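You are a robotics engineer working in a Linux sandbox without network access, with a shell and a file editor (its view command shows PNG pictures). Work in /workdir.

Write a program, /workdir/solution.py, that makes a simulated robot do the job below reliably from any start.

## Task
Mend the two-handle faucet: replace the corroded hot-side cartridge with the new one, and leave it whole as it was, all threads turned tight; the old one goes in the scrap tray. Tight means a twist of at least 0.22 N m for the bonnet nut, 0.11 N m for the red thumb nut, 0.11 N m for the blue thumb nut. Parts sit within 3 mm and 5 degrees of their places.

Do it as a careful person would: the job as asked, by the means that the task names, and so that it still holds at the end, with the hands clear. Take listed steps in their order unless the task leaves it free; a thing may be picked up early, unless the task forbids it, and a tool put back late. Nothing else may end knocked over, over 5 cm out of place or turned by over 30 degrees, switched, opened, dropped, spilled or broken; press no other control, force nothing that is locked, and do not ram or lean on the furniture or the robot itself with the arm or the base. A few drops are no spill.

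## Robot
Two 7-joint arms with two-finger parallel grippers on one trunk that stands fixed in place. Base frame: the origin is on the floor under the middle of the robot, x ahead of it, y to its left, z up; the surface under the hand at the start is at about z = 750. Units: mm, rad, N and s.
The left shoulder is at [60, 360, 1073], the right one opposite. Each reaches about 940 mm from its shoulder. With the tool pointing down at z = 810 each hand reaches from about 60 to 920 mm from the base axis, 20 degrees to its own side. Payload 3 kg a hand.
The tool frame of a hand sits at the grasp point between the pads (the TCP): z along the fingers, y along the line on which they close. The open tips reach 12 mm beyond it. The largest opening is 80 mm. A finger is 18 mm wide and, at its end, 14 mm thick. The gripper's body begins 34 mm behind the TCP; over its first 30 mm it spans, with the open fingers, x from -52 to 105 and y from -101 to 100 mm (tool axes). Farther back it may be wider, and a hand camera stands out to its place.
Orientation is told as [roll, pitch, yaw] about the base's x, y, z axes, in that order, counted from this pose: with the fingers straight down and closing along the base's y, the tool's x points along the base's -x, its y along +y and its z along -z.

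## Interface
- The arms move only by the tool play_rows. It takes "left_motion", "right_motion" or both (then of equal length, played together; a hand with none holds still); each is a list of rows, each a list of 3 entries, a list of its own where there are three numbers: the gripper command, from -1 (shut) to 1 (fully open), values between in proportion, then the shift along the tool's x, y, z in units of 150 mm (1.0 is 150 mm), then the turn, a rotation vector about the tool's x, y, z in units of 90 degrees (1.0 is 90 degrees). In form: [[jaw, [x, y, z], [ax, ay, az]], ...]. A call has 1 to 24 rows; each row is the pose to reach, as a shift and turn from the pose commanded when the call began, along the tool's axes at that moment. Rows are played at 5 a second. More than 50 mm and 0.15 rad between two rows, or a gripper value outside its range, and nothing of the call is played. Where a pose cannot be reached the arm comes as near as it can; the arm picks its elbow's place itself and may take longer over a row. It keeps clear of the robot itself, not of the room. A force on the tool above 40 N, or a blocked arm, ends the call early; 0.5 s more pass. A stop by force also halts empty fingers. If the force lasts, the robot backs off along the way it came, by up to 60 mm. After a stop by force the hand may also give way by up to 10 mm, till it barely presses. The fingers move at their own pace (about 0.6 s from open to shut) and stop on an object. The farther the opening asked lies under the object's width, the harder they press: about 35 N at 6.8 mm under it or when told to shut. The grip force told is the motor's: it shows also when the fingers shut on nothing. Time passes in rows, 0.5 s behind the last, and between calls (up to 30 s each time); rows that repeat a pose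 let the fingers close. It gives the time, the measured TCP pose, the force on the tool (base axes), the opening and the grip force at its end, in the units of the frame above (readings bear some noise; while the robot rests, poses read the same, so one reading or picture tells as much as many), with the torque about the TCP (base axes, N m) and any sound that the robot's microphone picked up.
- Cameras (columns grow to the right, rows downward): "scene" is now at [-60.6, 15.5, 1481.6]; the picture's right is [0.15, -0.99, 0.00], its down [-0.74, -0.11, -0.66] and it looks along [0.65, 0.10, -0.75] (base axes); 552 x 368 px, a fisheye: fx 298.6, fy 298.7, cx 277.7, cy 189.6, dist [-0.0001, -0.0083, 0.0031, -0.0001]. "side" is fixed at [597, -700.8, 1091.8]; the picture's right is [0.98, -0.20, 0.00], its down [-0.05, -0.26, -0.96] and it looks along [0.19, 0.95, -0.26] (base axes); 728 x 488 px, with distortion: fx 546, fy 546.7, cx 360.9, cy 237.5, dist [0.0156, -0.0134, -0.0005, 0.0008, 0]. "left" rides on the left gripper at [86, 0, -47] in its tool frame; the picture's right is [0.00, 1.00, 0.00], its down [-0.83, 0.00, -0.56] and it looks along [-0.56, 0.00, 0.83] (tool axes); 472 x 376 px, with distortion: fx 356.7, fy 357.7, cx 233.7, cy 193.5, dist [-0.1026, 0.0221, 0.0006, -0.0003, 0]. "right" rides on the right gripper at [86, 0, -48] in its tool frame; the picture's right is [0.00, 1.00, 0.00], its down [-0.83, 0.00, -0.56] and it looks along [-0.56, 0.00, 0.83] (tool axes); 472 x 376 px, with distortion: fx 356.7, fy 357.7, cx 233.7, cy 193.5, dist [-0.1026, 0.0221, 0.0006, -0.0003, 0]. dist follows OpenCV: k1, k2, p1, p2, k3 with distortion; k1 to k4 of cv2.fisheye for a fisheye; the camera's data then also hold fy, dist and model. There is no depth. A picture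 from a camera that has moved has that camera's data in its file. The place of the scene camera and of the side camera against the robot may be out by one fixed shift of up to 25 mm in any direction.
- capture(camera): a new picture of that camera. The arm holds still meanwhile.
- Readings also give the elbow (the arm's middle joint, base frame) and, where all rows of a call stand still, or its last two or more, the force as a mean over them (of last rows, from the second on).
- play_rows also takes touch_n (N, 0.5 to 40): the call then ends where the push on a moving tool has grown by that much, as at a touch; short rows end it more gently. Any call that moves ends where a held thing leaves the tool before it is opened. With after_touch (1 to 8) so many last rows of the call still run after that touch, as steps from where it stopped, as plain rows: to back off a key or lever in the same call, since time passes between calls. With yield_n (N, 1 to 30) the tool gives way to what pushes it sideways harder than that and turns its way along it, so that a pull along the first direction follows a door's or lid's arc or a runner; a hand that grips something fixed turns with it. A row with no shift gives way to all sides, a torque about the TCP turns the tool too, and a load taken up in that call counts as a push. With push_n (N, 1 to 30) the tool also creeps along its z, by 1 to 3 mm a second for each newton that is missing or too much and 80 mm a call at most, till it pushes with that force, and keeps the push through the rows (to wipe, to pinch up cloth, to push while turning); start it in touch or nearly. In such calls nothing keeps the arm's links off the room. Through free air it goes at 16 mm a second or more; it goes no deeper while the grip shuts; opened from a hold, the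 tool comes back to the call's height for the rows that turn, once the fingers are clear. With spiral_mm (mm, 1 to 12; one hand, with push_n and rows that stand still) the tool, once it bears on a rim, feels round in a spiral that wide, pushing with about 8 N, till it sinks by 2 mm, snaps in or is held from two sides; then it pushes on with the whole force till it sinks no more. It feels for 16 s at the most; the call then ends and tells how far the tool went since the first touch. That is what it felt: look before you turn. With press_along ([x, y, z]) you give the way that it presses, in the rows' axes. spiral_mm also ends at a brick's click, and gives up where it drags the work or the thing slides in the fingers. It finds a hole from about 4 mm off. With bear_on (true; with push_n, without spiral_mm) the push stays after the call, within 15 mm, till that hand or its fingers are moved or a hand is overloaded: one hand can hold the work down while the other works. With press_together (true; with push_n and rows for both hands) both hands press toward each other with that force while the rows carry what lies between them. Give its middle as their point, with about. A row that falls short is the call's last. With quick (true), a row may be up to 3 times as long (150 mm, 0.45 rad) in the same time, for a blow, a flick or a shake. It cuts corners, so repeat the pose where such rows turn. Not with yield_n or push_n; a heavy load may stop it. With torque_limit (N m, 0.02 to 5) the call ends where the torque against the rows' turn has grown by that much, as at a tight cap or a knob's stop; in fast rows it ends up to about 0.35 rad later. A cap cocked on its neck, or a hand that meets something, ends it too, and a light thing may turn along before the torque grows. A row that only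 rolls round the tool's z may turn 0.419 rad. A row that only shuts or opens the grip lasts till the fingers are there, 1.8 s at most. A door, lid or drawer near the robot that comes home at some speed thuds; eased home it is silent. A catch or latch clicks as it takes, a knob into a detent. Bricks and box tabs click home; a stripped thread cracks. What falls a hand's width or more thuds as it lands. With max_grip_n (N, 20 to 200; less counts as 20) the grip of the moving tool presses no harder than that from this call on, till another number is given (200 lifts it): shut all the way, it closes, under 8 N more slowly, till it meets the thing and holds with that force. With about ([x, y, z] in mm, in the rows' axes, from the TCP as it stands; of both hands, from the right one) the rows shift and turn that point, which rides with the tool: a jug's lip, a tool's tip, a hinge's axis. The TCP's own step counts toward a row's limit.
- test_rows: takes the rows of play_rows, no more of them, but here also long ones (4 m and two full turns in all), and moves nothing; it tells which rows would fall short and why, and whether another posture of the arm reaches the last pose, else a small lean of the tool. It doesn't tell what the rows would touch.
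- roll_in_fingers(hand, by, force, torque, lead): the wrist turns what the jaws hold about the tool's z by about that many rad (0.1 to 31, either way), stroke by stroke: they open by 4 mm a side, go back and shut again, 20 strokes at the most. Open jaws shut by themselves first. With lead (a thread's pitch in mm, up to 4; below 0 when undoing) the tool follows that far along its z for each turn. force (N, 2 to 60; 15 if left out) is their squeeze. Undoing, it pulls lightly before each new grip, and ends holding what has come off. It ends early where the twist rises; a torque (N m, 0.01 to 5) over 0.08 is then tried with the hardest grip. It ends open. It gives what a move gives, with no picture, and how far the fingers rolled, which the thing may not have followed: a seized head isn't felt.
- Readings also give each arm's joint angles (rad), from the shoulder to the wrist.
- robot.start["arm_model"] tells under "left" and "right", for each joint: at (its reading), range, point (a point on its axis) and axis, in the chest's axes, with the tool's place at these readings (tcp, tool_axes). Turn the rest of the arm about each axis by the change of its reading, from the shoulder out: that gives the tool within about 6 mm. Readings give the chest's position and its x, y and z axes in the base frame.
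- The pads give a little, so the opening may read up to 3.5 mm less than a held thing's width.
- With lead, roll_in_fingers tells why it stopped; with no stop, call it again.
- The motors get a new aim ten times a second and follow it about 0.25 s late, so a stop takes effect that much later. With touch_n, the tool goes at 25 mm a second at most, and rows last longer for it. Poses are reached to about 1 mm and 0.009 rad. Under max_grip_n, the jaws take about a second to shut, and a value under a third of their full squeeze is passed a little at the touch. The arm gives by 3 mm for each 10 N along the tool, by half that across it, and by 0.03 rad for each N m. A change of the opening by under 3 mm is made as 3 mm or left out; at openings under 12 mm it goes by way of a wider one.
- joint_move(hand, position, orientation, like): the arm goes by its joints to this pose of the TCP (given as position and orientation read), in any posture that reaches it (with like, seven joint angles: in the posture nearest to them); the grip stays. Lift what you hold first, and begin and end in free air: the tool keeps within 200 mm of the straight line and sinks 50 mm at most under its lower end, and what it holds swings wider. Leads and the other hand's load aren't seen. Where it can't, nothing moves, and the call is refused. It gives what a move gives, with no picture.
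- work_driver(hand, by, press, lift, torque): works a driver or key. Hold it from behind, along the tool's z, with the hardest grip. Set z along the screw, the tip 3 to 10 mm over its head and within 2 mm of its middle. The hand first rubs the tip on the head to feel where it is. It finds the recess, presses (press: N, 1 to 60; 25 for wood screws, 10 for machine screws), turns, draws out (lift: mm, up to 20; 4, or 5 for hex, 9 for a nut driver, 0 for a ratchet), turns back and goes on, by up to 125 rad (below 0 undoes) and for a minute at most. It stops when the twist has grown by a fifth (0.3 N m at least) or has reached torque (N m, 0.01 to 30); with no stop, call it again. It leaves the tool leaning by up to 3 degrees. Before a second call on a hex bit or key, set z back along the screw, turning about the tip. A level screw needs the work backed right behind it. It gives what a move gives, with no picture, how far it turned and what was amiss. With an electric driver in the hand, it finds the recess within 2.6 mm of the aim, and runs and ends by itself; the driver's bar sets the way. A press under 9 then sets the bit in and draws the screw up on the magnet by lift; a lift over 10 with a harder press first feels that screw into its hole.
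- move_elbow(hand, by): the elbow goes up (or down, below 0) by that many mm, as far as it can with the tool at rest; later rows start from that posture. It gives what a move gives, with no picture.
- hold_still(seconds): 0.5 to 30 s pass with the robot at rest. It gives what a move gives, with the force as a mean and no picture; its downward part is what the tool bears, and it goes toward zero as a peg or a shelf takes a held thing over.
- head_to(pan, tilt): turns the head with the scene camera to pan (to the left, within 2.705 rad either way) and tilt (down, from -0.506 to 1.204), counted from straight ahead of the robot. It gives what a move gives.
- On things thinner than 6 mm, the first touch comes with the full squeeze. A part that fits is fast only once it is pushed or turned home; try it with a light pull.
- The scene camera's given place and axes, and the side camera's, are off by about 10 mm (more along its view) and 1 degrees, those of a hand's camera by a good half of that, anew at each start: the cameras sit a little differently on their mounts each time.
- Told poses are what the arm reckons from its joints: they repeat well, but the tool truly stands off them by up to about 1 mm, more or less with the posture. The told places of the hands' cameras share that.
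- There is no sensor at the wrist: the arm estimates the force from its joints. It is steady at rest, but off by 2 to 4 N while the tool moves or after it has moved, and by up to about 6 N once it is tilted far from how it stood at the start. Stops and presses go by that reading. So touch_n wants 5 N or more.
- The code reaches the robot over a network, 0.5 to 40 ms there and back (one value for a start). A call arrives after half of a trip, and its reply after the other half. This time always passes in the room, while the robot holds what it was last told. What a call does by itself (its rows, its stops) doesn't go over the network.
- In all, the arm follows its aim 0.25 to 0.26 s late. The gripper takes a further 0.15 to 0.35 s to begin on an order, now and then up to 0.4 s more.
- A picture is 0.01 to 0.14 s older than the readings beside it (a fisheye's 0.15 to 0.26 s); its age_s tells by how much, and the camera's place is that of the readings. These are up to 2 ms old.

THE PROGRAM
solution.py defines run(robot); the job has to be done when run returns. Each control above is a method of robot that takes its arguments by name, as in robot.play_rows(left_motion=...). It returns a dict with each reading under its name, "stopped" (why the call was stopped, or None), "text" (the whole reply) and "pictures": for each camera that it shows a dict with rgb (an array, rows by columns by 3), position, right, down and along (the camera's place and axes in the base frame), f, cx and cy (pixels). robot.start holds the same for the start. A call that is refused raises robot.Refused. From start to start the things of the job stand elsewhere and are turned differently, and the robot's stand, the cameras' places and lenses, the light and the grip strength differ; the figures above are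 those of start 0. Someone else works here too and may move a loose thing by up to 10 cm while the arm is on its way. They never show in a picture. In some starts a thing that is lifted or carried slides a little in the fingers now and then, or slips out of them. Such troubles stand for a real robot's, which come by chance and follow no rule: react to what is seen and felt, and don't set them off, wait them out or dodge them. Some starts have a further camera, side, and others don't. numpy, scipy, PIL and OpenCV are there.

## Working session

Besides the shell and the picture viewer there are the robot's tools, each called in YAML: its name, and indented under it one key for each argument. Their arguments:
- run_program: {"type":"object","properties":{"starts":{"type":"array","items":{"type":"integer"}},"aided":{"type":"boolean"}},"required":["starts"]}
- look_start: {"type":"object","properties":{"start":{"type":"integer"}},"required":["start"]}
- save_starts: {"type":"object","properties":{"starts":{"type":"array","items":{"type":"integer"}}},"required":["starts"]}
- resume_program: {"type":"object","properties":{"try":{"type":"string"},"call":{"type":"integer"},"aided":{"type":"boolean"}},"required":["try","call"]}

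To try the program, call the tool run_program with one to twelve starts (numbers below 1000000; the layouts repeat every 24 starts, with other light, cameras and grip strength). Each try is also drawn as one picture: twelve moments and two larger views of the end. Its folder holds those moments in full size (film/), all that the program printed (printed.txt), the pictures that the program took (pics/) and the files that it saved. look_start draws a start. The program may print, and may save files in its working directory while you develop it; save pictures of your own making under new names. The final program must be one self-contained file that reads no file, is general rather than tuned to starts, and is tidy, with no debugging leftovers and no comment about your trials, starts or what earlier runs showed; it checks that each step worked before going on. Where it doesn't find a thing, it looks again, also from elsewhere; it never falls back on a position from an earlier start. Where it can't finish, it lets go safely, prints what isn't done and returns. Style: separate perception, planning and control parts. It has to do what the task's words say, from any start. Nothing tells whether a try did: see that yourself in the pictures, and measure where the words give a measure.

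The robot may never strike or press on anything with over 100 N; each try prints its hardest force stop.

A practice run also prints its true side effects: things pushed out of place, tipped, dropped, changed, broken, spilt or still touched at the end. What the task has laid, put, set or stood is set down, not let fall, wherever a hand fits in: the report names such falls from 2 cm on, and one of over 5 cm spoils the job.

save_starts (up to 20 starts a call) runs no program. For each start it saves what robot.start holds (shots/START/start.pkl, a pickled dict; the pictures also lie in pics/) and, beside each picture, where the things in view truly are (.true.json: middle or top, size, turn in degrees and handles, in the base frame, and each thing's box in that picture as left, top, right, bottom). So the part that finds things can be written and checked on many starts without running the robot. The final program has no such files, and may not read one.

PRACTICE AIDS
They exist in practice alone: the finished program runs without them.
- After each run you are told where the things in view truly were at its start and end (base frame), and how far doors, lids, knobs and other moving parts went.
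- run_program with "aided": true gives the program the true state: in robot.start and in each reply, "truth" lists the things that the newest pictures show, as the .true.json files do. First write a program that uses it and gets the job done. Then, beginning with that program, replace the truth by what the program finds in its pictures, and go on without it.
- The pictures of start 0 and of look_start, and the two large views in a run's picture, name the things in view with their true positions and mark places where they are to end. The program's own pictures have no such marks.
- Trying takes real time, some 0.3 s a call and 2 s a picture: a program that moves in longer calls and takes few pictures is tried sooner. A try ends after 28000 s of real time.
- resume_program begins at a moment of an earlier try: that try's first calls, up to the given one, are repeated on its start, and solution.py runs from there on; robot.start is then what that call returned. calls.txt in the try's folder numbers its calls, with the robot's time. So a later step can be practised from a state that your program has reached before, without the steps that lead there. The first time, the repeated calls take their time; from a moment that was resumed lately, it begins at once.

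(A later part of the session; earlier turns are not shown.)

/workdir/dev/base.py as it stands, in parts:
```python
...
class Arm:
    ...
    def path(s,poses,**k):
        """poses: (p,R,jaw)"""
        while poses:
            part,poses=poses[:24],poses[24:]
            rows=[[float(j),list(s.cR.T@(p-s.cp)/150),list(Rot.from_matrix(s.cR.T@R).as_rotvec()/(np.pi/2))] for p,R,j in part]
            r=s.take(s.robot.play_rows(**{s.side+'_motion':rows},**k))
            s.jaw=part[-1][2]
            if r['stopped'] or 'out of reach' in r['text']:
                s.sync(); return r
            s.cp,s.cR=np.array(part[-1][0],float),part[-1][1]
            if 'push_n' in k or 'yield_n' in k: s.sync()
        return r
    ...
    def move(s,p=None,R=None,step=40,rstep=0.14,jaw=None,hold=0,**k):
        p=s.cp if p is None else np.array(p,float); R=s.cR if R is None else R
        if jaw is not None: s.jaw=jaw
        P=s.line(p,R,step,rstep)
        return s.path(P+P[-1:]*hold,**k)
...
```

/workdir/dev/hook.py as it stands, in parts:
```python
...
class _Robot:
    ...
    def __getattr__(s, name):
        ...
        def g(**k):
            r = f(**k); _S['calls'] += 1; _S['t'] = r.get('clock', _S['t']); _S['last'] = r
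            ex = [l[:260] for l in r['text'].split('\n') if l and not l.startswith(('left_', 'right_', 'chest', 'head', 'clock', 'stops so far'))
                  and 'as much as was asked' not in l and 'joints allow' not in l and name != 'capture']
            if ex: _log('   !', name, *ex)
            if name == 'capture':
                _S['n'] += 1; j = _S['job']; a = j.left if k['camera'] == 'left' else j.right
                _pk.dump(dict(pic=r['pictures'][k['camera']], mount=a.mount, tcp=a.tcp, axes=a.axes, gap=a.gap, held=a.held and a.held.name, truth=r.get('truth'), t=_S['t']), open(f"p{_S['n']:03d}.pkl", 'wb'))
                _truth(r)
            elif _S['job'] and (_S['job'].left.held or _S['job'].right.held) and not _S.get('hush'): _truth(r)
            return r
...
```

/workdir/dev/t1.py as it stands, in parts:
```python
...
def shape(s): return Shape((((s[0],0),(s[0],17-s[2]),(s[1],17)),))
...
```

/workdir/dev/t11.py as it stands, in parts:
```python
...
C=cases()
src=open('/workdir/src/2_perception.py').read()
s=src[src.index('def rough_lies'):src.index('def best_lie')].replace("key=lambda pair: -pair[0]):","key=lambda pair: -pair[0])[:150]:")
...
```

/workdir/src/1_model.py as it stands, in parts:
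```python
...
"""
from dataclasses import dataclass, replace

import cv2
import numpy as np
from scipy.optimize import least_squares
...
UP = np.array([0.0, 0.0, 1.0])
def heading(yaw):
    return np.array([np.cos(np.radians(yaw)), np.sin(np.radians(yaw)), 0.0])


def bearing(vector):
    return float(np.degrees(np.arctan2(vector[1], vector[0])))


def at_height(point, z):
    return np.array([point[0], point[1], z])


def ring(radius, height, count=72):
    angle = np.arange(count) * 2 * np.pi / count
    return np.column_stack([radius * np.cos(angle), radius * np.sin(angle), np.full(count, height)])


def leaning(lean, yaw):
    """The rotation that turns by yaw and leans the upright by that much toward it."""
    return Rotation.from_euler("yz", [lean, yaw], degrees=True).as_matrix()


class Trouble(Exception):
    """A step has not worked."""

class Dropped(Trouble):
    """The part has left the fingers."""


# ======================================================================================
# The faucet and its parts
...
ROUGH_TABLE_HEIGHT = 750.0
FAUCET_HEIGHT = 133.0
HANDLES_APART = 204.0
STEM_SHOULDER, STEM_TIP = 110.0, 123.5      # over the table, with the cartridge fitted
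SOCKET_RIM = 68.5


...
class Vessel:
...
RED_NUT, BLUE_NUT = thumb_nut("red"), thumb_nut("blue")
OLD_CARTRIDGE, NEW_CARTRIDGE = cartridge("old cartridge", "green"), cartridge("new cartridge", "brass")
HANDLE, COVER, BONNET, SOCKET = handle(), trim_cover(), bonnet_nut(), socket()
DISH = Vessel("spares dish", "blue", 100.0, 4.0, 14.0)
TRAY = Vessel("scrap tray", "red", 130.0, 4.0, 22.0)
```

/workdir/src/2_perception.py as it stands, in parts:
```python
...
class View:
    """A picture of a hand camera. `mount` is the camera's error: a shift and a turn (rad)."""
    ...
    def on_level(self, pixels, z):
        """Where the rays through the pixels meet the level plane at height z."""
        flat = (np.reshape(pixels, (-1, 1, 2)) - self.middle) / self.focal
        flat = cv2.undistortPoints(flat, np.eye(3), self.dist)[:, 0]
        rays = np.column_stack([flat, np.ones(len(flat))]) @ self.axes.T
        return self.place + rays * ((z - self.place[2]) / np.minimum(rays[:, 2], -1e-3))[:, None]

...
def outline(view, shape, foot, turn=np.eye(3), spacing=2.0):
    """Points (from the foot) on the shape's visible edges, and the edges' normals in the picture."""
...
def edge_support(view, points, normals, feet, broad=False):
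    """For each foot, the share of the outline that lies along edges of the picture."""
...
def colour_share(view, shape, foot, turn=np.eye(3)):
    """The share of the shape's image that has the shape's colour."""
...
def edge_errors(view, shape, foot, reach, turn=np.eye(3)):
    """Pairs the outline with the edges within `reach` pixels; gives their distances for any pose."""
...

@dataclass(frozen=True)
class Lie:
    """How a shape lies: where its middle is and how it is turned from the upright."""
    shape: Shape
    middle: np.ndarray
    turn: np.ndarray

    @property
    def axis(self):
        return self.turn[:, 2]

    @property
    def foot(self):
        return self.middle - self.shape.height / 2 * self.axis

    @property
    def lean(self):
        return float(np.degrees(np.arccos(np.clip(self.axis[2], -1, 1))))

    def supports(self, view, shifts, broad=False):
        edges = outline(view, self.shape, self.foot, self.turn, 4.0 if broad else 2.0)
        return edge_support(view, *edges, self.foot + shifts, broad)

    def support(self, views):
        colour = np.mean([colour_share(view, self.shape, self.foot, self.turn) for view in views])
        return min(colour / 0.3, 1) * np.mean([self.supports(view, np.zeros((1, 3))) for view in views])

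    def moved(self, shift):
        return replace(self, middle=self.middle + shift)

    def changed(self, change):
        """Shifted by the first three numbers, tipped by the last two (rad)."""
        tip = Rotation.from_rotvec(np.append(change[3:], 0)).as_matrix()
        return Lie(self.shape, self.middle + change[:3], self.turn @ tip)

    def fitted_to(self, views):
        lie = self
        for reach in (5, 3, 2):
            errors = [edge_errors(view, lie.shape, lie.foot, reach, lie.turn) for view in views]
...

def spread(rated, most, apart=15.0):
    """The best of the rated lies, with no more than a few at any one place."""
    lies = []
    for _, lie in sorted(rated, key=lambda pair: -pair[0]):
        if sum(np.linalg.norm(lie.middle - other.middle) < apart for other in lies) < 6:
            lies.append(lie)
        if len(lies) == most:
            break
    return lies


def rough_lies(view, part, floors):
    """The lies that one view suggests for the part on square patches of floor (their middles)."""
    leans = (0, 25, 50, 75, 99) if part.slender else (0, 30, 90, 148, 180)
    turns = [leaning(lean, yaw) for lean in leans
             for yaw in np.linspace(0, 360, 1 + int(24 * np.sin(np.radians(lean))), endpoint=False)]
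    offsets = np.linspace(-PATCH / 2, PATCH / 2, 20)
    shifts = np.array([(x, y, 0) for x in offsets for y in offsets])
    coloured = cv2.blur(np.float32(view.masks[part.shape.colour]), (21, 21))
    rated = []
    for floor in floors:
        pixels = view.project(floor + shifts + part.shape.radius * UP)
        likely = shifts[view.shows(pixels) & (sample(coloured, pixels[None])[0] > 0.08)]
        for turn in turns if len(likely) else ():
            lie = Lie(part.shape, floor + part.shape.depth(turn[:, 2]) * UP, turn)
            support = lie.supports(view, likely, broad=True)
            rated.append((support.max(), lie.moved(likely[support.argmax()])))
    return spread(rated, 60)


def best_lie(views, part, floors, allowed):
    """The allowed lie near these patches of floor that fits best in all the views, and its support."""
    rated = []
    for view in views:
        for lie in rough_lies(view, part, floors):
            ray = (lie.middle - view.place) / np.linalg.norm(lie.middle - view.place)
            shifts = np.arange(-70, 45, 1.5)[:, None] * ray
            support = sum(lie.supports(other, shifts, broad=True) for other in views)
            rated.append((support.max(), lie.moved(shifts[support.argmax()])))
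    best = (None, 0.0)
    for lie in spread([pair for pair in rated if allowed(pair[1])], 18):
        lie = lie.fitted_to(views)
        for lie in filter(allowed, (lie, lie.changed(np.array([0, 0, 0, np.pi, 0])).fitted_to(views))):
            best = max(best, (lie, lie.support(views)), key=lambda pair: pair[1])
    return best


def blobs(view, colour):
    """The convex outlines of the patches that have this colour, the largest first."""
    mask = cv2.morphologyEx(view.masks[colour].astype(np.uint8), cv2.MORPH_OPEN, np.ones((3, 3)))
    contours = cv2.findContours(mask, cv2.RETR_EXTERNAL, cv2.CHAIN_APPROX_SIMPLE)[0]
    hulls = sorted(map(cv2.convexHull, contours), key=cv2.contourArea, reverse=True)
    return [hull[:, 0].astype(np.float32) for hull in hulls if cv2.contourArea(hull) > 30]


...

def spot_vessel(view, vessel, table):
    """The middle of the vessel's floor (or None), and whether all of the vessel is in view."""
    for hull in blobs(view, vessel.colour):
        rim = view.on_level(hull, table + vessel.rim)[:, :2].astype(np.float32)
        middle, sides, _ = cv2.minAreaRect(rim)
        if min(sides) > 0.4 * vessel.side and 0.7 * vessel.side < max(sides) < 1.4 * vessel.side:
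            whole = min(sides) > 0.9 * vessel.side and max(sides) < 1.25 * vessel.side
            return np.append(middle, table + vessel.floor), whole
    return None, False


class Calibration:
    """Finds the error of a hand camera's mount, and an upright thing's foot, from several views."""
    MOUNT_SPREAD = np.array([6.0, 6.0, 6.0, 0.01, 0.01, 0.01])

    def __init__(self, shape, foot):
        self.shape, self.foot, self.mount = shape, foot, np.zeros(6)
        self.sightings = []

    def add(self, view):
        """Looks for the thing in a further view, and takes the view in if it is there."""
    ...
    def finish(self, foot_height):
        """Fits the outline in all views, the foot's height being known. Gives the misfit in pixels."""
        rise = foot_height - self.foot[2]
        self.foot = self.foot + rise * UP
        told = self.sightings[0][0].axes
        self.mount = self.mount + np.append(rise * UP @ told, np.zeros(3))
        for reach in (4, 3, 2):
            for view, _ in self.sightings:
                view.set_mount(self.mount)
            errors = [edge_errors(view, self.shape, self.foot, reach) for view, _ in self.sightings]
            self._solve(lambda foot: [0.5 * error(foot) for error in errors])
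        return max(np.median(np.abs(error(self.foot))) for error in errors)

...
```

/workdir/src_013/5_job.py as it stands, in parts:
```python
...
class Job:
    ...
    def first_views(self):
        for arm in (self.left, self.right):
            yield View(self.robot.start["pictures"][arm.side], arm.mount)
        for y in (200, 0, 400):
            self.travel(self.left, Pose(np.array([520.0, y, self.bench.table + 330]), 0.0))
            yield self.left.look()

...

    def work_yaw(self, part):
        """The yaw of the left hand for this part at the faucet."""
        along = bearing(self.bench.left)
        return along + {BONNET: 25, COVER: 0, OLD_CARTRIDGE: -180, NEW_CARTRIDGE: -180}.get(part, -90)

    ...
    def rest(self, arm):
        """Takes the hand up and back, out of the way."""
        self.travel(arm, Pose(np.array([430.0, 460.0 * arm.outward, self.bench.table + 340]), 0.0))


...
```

```bash
cd /workdir; python3 - <<'EOF'
p='/workdir/src/1_model.py'
s=open(p).read()
s=s.replace('''from dataclasses import dataclass, replace
''','''from dataclasses import dataclass, replace
from functools import partial
from itertools import islice, product
''')
s=s.replace('''class Dropped(Trouble):
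    """The part has left the fingers."""


''','')
s=s.replace('''STEM_SHOULDER, STEM_TIP = 110.0, 123.5      # over the table, with the cartridge fitted
SOCKET_RIM = 68.5
''','''STEM_SHOULDER, STEM_TIP = 110.0, 123.5      # over the table, with the cartridge fitted
''')
s=s.replace('''@dataclass(frozen=True)
class Part:''','''@dataclass(frozen=True)
class Lie:
    """How a shape lies: where its middle is and how it is turned from the upright."""
    shape: Shape
    middle: np.ndarray
    turn: np.ndarray

    @classmethod
    def upright(cls, shape, foot):
        return cls(shape, foot + shape.height / 2 * UP, np.eye(3))

    @property
    def axis(self):
        return self.turn[:, 2]

    @property
    def foot(self):
        return self.middle - self.shape.height / 2 * self.axis

    @property
    def lean(self):
        return float(np.degrees(np.arccos(np.clip(self.axis[2], -1, 1))))

    @property
    def points(self):
        return self.foot + np.vstack([ring(*level, 12) for level in self.shape.rings]) @ self.turn.T

    def moved(self, shift):
        return replace(self, middle=self.middle + shift)

    def changed(self, change):
        """Shifted by the first three numbers, tipped by the last two (rad)."""
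        tip = Rotation.from_rotvec(np.append(change[3:], 0)).as_matrix()
        return Lie(self.shape, self.middle + change[:3], self.turn @ tip)


@dataclass(frozen=True)
class Part:''')
open(p,'w').write(s)

p='/workdir/src/2_perception.py'
s=open(p).read()
a=s.index('@dataclass(frozen=True)\nclass Lie'); b=s.index('def spread')
s=s[:a]+'''def shifted_supports(view, lie, shifts):
    """A coarse edge support for the lie, at each of these shifts."""
    edges = outline(view, lie.shape, lie.foot, lie.turn, spacing=4.0)
    return edge_support(view, *edges, lie.foot + shifts, broad=True)


def lie_support(views, lie):
    colour = np.mean([colour_share(view, lie.shape, lie.foot, lie.turn) for view in views])
    edges = [edge_support(view, *outline(view, lie.shape, lie.foot, lie.turn), lie.foot[None]) for view in views]
    return min(colour / 0.3, 1) * float(np.mean(edges))


def refine_lie(views, lie):
    for reach in (5, 3, 2):
        errors = [edge_errors(view, lie.shape, lie.foot, reach, lie.turn) for view in views]

        def residuals(change):
            new = lie.changed(change)
            return np.concatenate([change * (0.1, 0.1, 0.1, 2, 2), *(error(new.foot, new.turn) for error in errors)])

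        lie = lie.changed(least_squares(residuals, np.zeros(5), loss="soft_l1", f_scale=0.5,
                                        x_scale=(1, 1, 1, 0.05, 0.05), max_nfev=8).x)
    return lie


'''+s[b:]
s=s.replace("lie.supports(view, likely, broad=True)","shifted_supports(view, lie, likely)")
s=s.replace("lie.supports(other, shifts, broad=True)","shifted_supports(other, lie, shifts)")
s=s.replace('''        lie = lie.fitted_to(views)
        for lie in filter(allowed, (lie, lie.changed(np.array([0, 0, 0, np.pi, 0])).fitted_to(views))):
            best = max(best, (lie, lie.support(views)), key=lambda pair: pair[1])''','''        lie = refine_lie(views, lie)
        flipped = refine_lie(views, lie.changed(np.array([0, 0, 0, np.pi, 0])))
        for lie in filter(allowed, (lie, flipped)):
            best = max(best, (lie, lie_support(views, lie)), key=lambda pair: pair[1])''')
a=s.index('def spot_vessel'); b=s.index('class Calibration')
s=s[:a]+'''def spot_vessel(view, vessel, table):
    """The middle of the vessel's floor (or None), its yaw, and whether all of it is in view."""
    for hull in blobs(view, vessel.colour):
        rim = view.on_level(hull, table + vessel.rim)[:, :2].astype(np.float32)
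        middle, sides, yaw = cv2.minAreaRect(rim)
        if min(sides) > 0.4 * vessel.side and 0.7 * vessel.side < max(sides) < 1.4 * vessel.side:
            whole = min(sides) > 0.9 * vessel.side and max(sides) < 1.25 * vessel.side
            return np.append(middle, table + vessel.floor), yaw, whole
    return None, 0.0, False


'''+s[b:]
s=s.replace("return max(np.median(np.abs(error(self.foot))) for error in errors)","return np.median([np.median(np.abs(error(self.foot))) for error in errors])")
open(p,'w').write(s)
EOF
cat > src/3_planning.py <<'EOF'


# ======================================================================================
# Planning
# ======================================================================================

SLIDE = 22.0        # how far a held part may have slid down in the fingers
LEAST_TILT = -15.0  # beyond this the camera would be lower than the fingertips


@dataclass(frozen=True)
class Pose:
    """The hand leans by `tilt` toward `yaw`, away from its camera, and works about `point`.

    The point rides with the hand, at `offset` in the tool's frame; with a part, it is the part's
    foot. The yaw is not wrapped, as the wrist cannot go round.
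    """
    point: np.ndarray
    yaw: float
    tilt: float = 0.0
    offset: tuple = (0.0, 0.0, 0.0)

    @property
    def axes(self):
        return leaning(self.tilt, self.yaw) @ np.diag([-1.0, 1.0, -1.0])

    @property
    def tcp(self):
        return self.point - self.axes @ self.offset

    def by(self, offset):
        """The same pose of the hand, told by another point."""
        return replace(self, point=self.tcp + self.axes @ offset, offset=tuple(offset))

    def about(self, point):
        return self.by((point - self.tcp) @ self.axes)

    def moved(self, shift):
        return replace(self, point=self.point + shift)

    def at(self, z):
        return replace(self, point=at_height(self.point, z))

    def toward(self, other, share):
        start = self.by(other.offset)
        return replace(other, **{name: getattr(start, name) * (1 - share) + getattr(other, name) * share
                                 for name in ("point", "yaw", "tilt")})

    def hand(self, opening):
        """Points on the fingers, the palm, the wrist and the camera."""
        fingers = [(x, side * (opening / 2 + y), z) for x in (-9, 9) for side in (-1, 1)
                   for y, z in ((0, 12), (14, 12), (0, -10), (20, -10), (26, -34))]
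        palm = [(side * x, y, z) for side in (-1, 1) for y in np.linspace(-101, 101, 15)
                for x, z in ((7, -34), (20, -34), (26, -50), (33, -66), (33, -100))]
        wrist = [(x, y, z) for x, y, _ in ring(48.0, 0.0, 12) for z in (-110, -140, -170)]
        camera = list(product((45, 65, 85, 108), (-24, 0, 24), (-28, -70)))
        return self.tcp + np.array(fingers + palm + wrist + camera) @ self.axes.T


def path(start, goal, step):
    """Poses from start to goal, spaced as the rows of a call may be."""
    distance = np.linalg.norm(goal.point - start.by(goal.offset).point)
    angle = np.hypot(goal.yaw - start.yaw, goal.tilt - start.tilt)
    only_rolls = start.tilt == goal.tilt == 0 and distance < 1.5
    count = int(np.ceil(max(distance / step, angle / (23.0 if only_rolls else 8.0), 1) - 1e-6))
    return [start.toward(goal, (k + 1) / count) for k in range(count)]


def through(corners, step):
    return [pose for start, goal in zip(corners, corners[1:]) for pose in path(start, goal, step)]


def viewpoint(target, yaw, tilt, z):
    """The pose at height z from which the camera has the target ahead of the fingers."""
    pose = Pose(at_height(target, z), yaw, tilt)
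    camera = pose.tcp + pose.axes @ (86.0, 0.0, -47.0)
    ray = pose.axes @ (-0.62, 0.0, 0.78)
    seen = camera + ray * (target[2] - camera[2]) / ray[2]
    shift = (target - seen) @ heading(yaw)
    return pose.moved((shift if tilt else min(shift, 0.0)) * heading(yaw))


@dataclass(frozen=True)
class Grasp:
    """How the hand takes a part: its pose about the part's foot, and the part's turn in it."""
    part: Part
    pose: Pose
    turn: np.ndarray
    width: float
    opening: float

    @classmethod
    def for_work(cls, part, foot, yaw):
        """The grasp with which the part is taken off the faucet and put on it."""
        pose = Pose(foot + part.grip * UP, yaw, part.tilt, (0.0, 0.0, part.tilt / 10)).about(foot)
        return cls(part, pose, pose.axes.T, part.width, part.opening)

    def lie(self, pose):
        """How the part lies when the hand that holds it has this pose."""
        turn = pose.axes @ self.turn
        return Lie(self.part.shape, pose.point + self.part.shape.height / 2 * turn[:, 2], turn)

    def release(self, most_tilt):
        """The hand's tilt that stands the part up, or else lays it flat; and a measure of what is left."""
        tilts = np.arange(LEAST_TILT, most_tilt + 1)
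        up = np.column_stack([np.sin(np.radians(tilts)), 0 * tilts, -np.cos(np.radians(tilts))])
        leans = np.degrees(np.arccos(np.clip(up @ self.turn[:, 2], -1, 1)))
        left = np.minimum(leans, 40 + np.abs(leans - 90)) + 0.02 * np.abs(tilts)
        return tilts[left.argmin()], left.min()


@dataclass(frozen=True)
class Block:
    """An obstacle from the table up to `top`: a rectangle, grown all round by `rounding`."""
    middle: np.ndarray
    top: float
    rounding: float
    yaw: float = 0.0
    half: tuple = (0.0, 0.0)

    def distance(self, points):
        apart = np.abs((points - self.middle) @ np.column_stack([heading(self.yaw), heading(self.yaw + 90)]))
        return np.linalg.norm(np.maximum(apart - self.half, 0), axis=-1) - self.rounding


class Bench:
    """What stands where, and where there is room for the hand."""

    def __init__(self):
        self.table = ROUGH_TABLE_HEIGHT
        self.hot = self.cold = None                     # the axes of the two sides
        self.stack = [SOCKET, OLD_CARTRIDGE, BONNET, COVER, HANDLE, RED_NUT]    # on the hot side
        self.slack = dict.fromkeys(PARTS, 0.0)          # how far each nut is backed off its seat
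        self.lies = {}                                  # of the loose parts
        self.astray = set()                             # the loose parts whose lie is in doubt
        self.vessels = {}                               # the floor of each, as a block
        self.blocked = []                               # what has been felt but not seen

    # ---- the faucet ----

    @property
    def along(self):
        return bearing(self.hot - self.cold)

    def place(self, left, front):
        """The place on the table so far to the hot side, and to the front, of the faucet's middle."""
        middle = at_height((self.hot + self.cold) / 2, self.table)
        return middle + left * heading(self.along) + front * heading(self.along + 90)

    def seat(self, part):
        """Where the part's foot is when it is on the faucet."""
        axis = self.cold if part is BLUE_NUT else self.hot
        return at_height(axis, self.table + part.level + self.slack[part])

    def work_yaw(self, part):
        """The yaw at which the left hand has room for this part at the faucet."""
        return self.along + {BONNET: 25, COVER: 0, OLD_CARTRIDGE: -180, NEW_CARTRIDGE: -180}.get(part, -90)

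    # ---- obstacles ----

    def floors(self):
        """The things that a part may stand on."""
        return [Block(self.place(0, 0), self.table + 36, 0, self.along, (150, 55)),
                Block(self.place(0, 0), self.table + 52, 30, self.along, (102, 0)), *self.vessels.values()]

    def floor_under(self, point):
        return at_height(point, max([self.table] + [b.top for b in self.floors() if b.distance(point) <= 0]))

    def blocks(self, without=None):
        blocks = [*self.floors(), *self.blocked,
                  Block(self.place(0, 0), self.table + 131, 20),
                  Block(self.place(0, 68), self.table + 131, 10, self.along, (0, 66)),
                  Block(self.cold, self.table + FAUCET_HEIGHT, 25)]
        blocks += [Block(self.hot, self.seat(part)[2] + part.shape.height, part.shape.radius)
                   for part in self.stack if part is not without]
        for vessel, floor in self.vessels.items():
            blocks += [Block(floor.middle + (vessel.side / 2 - 1.5) * heading(yaw), self.table + vessel.rim,
                             1.5, yaw, (0, vessel.side / 2)) for yaw in floor.yaw + 90 * np.arange(4)]
        for part, lie in self.lies.items():
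            if part is not without:
                length = np.hypot(*lie.axis[:2]) * part.shape.height / 2 * part.slender
                blocks.append(Block(lie.middle, lie.points[:, 2].max(), part.shape.radius + 2,
                                    bearing(lie.axis), (length, 0)))
        return blocks

    def rise(self, points, aside, without=None):
        """How far the points must be raised to clear all that comes within `aside` of them."""
        tops = np.full(len(points), self.table)
        for block in self.blocks(without):
            tops = np.maximum(tops, np.where(block.distance(points) < aside, block.top, 0))
        return np.max(tops - points[:, 2])

    # ---- routes ----

    def headroom(self, pose, held):
        """How far the pose must be raised for a safe passage. A part is carried low."""
        if not held:
            return self.table + FAUCET_HEIGHT + 12 - pose.hand(80)[:, 2].min()
        hand, load = pose.hand(held.width), held.lie(pose).points
        return max(self.rise(hand, 8) + 10, self.rise(load, 12) + SLIDE, self.table + 42 - load[:, 2].min())

    def way_round(self, start, goal):
        """Corners that lead round the front of the spout, if that lies between the poses."""
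        sides = [np.sign((pose.point - self.place(0, 0)) @ heading(self.along)) for pose in (start, goal)]
        return [replace(start.toward(goal, share), point=at_height(self.place(40 * side, 175), start.point[2]))
                for side, share in zip(sides, (0.5, 0.7)) if sides[0] != sides[1]]

    def route(self, start, goal, held):
        """Poses up from the start and over all that is in the way; an empty hand goes on down to the goal."""
        start = start.by(goal.offset)
        level, step = goal.at(start.point[2]), 16.0 if held else 40.0
        if not held and np.abs(level.hand(80) - start.hand(80)).max() < 10:
            return path(start, goal, 25)
        poses = [start] + through([start, *(self.way_round(start, level) if held else ()), level], step)
        heights = np.array([start.point[2] + self.headroom(pose, held) for pose in poses])
        heights[[0, -1]] = np.maximum(heights[[0, -1]], (start.point[2], goal.point[2]))
        run = np.cumsum([0] + [np.linalg.norm(a.point - b.point) for a, b in zip(poses, poses[1:])])
        heights = np.max(heights - 1.5 * np.maximum(np.abs(run[:, None] - run) - 16, 0), axis=1)
        poses = [pose.at(z) for pose, z in zip(poses, heights)]
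        down = [] if held or heights[-1] - goal.point[2] < 0.1 else path(poses[-1], goal, 25)
        return path(start, poses[0], 12 if held else 20) + through(poses, 42) + down

    # ---- grasps and places ----

    def work_grasps(self, part, foot, low, high):
        """The work grasps of a standing part for which there is room, the usual one first."""
        usual = self.along if part.tilt else self.work_yaw(part)
        yaws = sorted(usual + 15 * np.arange(-18, 19), key=lambda yaw: abs(yaw - usual))
        for aside, yaw in product((8, 4), yaws):
            grasp = Grasp.for_work(part, foot, yaw)
            fits_wrist = abs(yaw - usual) <= 60 if part.tilt else low <= yaw <= high
            if fits_wrist and self.rise(grasp.pose.hand(grasp.opening), aside, part) < -1:
                yield grasp

    def any_grasps(self, part, low, high):
        """Grasps of the part as it lies. Those that let the hand stand it up come first."""
        lie, height = self.lies[part], part.shape.height
        centre = lie.foot + (part.grip if part.slender or lie.lean < 20 else height / 2) * lie.axis
        yaws = low + (bearing(lie.axis) + 15 * np.arange(24) - low) % 360
        rated = []
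        for yaw, tilt, (play, aside) in product(yaws[yaws <= high], (LEAST_TILT, 0, 20, 40, 60), ((15, 7), (8, 2))):
            askew = abs(lie.axis @ heading(yaw + 90))
            by_the_ends = askew > 0.96 and not part.slender
            width = height if by_the_ends else part.width
            pose = Pose(centre, yaw, tilt)
            rise = max(self.rise(pose.hand(width + play), aside, part) + 1.2, 0)
            round_side = abs(lie.axis[2]) < 0.7 and not by_the_ends
            most_rise = 10 if round_side else lie.points[:, 2].max() - centre[2] + 5
            if (by_the_ends or askew < 0.2) and rise <= most_rise:
                pose = pose.moved(rise * UP).about(lie.foot)
                grasp = Grasp(part, pose, pose.axes.T @ lie.turn, width, width + play)
                rated.append((grasp.release(part.most_tilt)[1] + rise + 0.15 * abs(tilt) - play, grasp))
        return [grasp for _, grasp in sorted(rated, key=lambda pair: pair[0])]

    def resting(self, held, floor, yaw, tilt):
        """The pose in which the held part, or else a fingertip, touches this place on a floor."""
        pose = replace(held.pose, yaw=yaw, tilt=tilt)
        lie = held.lie(pose)
        lowest = min(lie.points[:, 2].min(), pose.hand(held.opening)[:, 2].min())
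        return pose.moved(floor - at_height(lie.middle, lowest))

    def has_room(self, held, pose):
        above = pose.moved(UP)
        return max(self.rise(held.lie(above).points, 16), self.rise(above.hand(held.opening), 10)) < 0

    def parking(self, held):
        """Poses that set the held part down in front of the faucet, as upright as the hand can."""
        part = held.part
        tilt, _ = held.release(part.most_tilt)
        hot_side, cold_side = range(150, 370, 15), range(-100, -200, -15)
        lefts = [*cold_side, *hot_side] if part is OLD_CARTRIDGE else [*hot_side, *cold_side]
        steep = tilt > 45
        yaws = self.along - np.array([240, 215]) if steep else [self.along if part.tilt else self.work_yaw(part)]
        for left, front, yaw in product(lefts, (165, 180) if steep else (135, 158, 180), yaws):
            floor = self.place(left, front)
            pose, later = self.resting(held, floor, yaw, tilt), Grasp.for_work(part, floor, yaw)
            if self.has_room(held, pose) and (steep or self.has_room(later, later.pose)):
                yield pose
EOF
cat > src/4_control.py <<'EOF'


# ======================================================================================
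# Control
# ======================================================================================

LIGHT_GRIP, FIRM_GRIP = 20.0, 30.0
TOUCH = 6.0
REACH = 785.0       # from the shoulder, with the fingers pointing down


class Arm:
    """One arm with its gripper and its camera."""

    def __init__(self, robot, side, bench):
        self.robot, self.side, self.bench = robot, side, bench
        self.outward = 1 if side == "left" else -1
        self.shoulder = np.array([60.0, 360.0 * self.outward, 1073.0])
        self.mount = np.zeros(6)
        self.held = None
        self.jaw = 1.0
        self.pose = Pose(np.zeros(3), 0.0)
        self._read(robot.start)
        self._take_up_reading()

    # ---- readings ----

    def _read(self, reply):
        self.tcp = np.array(reply[f"{self.side}_position"])
        turn = Rotation.from_euler("xyz", reply[f"{self.side}_orientation"])
        self.axes = turn.as_matrix() @ np.diag([-1.0, 1.0, -1.0])
        self.gap = reply[f"{self.side}_finger_gap"]

    def _turned_from(self, pose):
        return (bearing(np.cross(self.axes[:, 1], UP)) - pose.yaw + 180) % 360 - 180

    def _take_up_reading(self):
        """Goes on from where the arm is, after it has not gone where it was told."""
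        self.commanded = (self.tcp, self.axes)
        tilt = np.degrees(np.arcsin(self.axes[2, 0]))
        self.pose = replace(self.pose, yaw=self.pose.yaw + self._turned_from(self.pose),
                            tilt=tilt if abs(tilt) > 1 else 0.0)
        self.pose = self.pose.moved(self.tcp - self.pose.tcp)

    @property
    def point(self):
        """Where the pose's point really is."""
        return self.pose.point + self.tcp - self.pose.tcp

    def look(self):
        return View(self.robot.capture(camera=self.side)["pictures"][self.side], self.mount)

    # ---- reach ----

    def facing(self, point, roll=0.0):
        """The yaw at which the wrist is rolled outward by that much."""
        return bearing(point - self.shoulder) + self.outward * roll

    def yaw_range(self, point, beyond=0.0):
        return sorted((self.facing(point, -170 - beyond), self.facing(point, 100 + beyond)))

    def overreach(self, point):
        return np.linalg.norm((point - self.shoulder)[:2]) - REACH

    def drawn_in(self, pose):
        """The pose, pulled toward the shoulder as far as it is out of reach."""
        wrist = pose.tcp - 210 * pose.axes[:, 2]
        return pose.moved(-max(self.overreach(wrist), 0) * heading(self.facing(wrist)))

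    def reaches(self, pose):
        poses = self.bench.route(self.pose, pose, self.held)
        rows = self._rows(poses[::len(poses) // 23 + 1] + [pose])
        return "fall short" not in self.robot.test_rows(**rows)["text"]

    # ---- moves ----

    def _rows(self, poses):
        tcp, axes = self.commanded
        return {f"{self.side}_motion": [
            [self.jaw, ((pose.tcp - tcp) @ axes / 150).tolist(),
             (Rotation.from_matrix(axes.T @ pose.axes).as_rotvec() / (np.pi / 2)).tolist()] for pose in poses]}

    def _play(self, poses, **options):
        """Plays the poses as rows. Gives False if a touch has ended them."""
        for first in range(0, len(poses), 24):
            some, start, (tcp, _) = poses[first:first + 24], self.pose, self.commanded
            reply = self.robot.play_rows(**self._rows(some), **options)
            self._read(reply)
            self.pose, self.commanded = some[-1], (some[-1].tcp, some[-1].axes)
            stopped = reply["stopped"] or ""
            if "touch_n" in options and "as much as was asked" in stopped:
                way = self.pose.tcp - tcp
                self.pose = self.pose.moved((np.clip((self.tcp - tcp) @ way / (way @ way), 0, 1) - 1) * way)
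                self.commanded = (self.pose.tcp, self.pose.axes)
                self._check_hold()
                return False
            if stopped or "out of reach" in reply["text"]:
                self.pose = min([start, *some], key=lambda pose: np.linalg.norm(pose.tcp - self.tcp)
                                + abs(self._turned_from(pose)))
                self._take_up_reading()
                self._check_hold(stopped)
                raise Trouble(stopped or f"the {self.side} arm cannot reach that far")
            self._check_hold()
            if self.jaw > -1:
                self.trim(0.25)
        return True

    def go(self, pose, step=25.0):
        self._play(path(self.pose, pose, step))

    def travel(self, pose):
        self._play(self.bench.route(self.pose, pose, self.held))

    def back_off(self):
        """Takes the empty hand straight up, over everything."""
        self.go(self.pose.moved(max(self.bench.headroom(self.pose, None), 0) * UP), step=20)

    def rest(self):
        """Takes the hand up and back, out of the way."""
        self.back_off()
        self.go(Pose(np.array([430.0, 460.0 * self.outward, self.bench.table + 340]), 0.0), step=35)

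    def trim(self, share=1.0):
        """In free air: makes up, in the following moves, for how far the hand stands off its aim."""
        tcp, axes = self.commanded
        turn = Rotation.from_matrix(axes.T @ self.axes).as_rotvec()
        self.commanded = (tcp + share * (self.tcp - tcp), axes @ Rotation.from_rotvec(0.25 * turn).as_matrix())

    def feel(self, z, force=TOUCH):
        """Goes slowly down to z. Gives False if it meets something on the way."""
        return self._play(path(self.pose, self.pose.at(z), 2.5), touch_n=force)

    def sink(self, z, beyond=0.0):
        """Goes down till it bears, to `beyond` under z at most. Gives how far over z it has come to rest."""
        for force in (TOUCH, TOUCH + 2, TOUCH + 2):
            before = self.point[2]
            if self.feel(z - beyond, force) or self.point[2] < z + 1.5 or self.point[2] > before - 1:
                break
        return self.point[2] - z

    def spiral_in(self):
        """Presses the held part down and feels round for the hole."""
        reply = self.robot.play_rows(**{f"{self.side}_motion": [[self.jaw, [0, 0, 0], [0, 0, 0]]] * 3},
                                     push_n=8, spiral_mm=4, press_along=(-UP @ self.axes).tolist())
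        self._read(reply)
        self._take_up_reading()
        self._check_hold(reply["stopped"] or "")

    # ---- the fingers ----

    def set_opening(self, width):
        """The fingers go to this opening during the next move."""
        self.held = None
        self.jaw = float(np.clip(width / 40 - 1, -1, 1))

    def open(self, width):
        self.set_opening(width)
        self._play([self.pose])

    def grip(self, grasp, force=LIGHT_GRIP):
        """Shuts the fingers on the part; from then on the hand works about the part's foot."""
        self.jaw = -1.0
        self._play([self.pose], max_grip_n=force)
        if abs(self.gap - grasp.width) > 2.5:
            self.open(grasp.opening)
            raise Trouble(f"the {grasp.part.name} is not between the fingers")
        offset = (grasp.pose.point - self.tcp) @ self.pose.axes
        offset[1] = grasp.pose.offset[1]
        self.pose = self.pose.by(offset)
        self.held = replace(grasp, pose=self.pose)

    def _check_hold(self, stopped=""):
        held = self.held
        if held and ("left the tool" in stopped or self.gap < 0.4 * held.width):
            if not self.bench.on_faucet(held.part):
                self.bench.lies[held.part] = Lie.upright(held.part.shape, self.bench.floor_under(self.tcp))
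                self.bench.astray.add(held.part)
            self.open(held.opening)
            raise Trouble(f"the {held.part.name} has slipped out of the fingers")

    def pulls_free(self):
        """Whether the held part follows a light pull upward."""
        start = self.pose
        for _ in range(2):
            before = self.tcp[2]
            self.go(self.pose.moved(3.0 * UP))
            if self.tcp[2] - before < 1.6:
                self.go(start)
                return False
        return True

    def turn(self, yaw, pitch):
        """Turns the held nut to this yaw, following its thread."""
        self.go(replace(self.pose.moved(pitch * (yaw - self.pose.yaw) / 360 * UP), yaw=yaw))

    def stroke(self, yaw, pitch):
        """Turns the held nut to this yaw. Gives False if the pads slip round it instead.

        The nuts have flats, so the opening swells and shrinks while the pads slip, and only then.
        """
        start = self.pose.yaw
        gaps = []
        for angle in (3, 11, 19, 27) if self.pose.tilt else (4, 11.5, 19, 26.5, 34, 41.5):
            self.turn(start + np.sign(yaw - start) * angle, pitch)
            gaps.append(self.gap)
        follows = np.ptp(gaps) < 0.45
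        if follows:
            self.turn(yaw, pitch)
        return follows
EOF
python3 - <<'EOF'
p='/workdir/src/1_model.py'
s=open(p).read()
s=s.replace('''    @property
    def thread(self):''','''    @property
    def most_tilt(self):
        """Of a hand that sets the part down; beyond it the wrist would touch the table."""
        return 85.0 if self.slender else 68.0

    @property
    def thread(self):''')
s=s.replace('''DISH = Vessel(''','''PARTS = (RED_NUT, BLUE_NUT, OLD_CARTRIDGE, NEW_CARTRIDGE, HANDLE, COVER, BONNET, SOCKET)
DISH = Vessel(''')
open(p,'w').write(s)
p='/workdir/src/3_planning.py'
s=open(p).read()
s=s.replace('''    def work_yaw(self, part):''','''    def on_faucet(self, part):
        return part is BLUE_NUT or part in self.stack

    def work_yaw(self, part):''')
open(p,'w').write(s)
EOF
```

```text
(no output)
```

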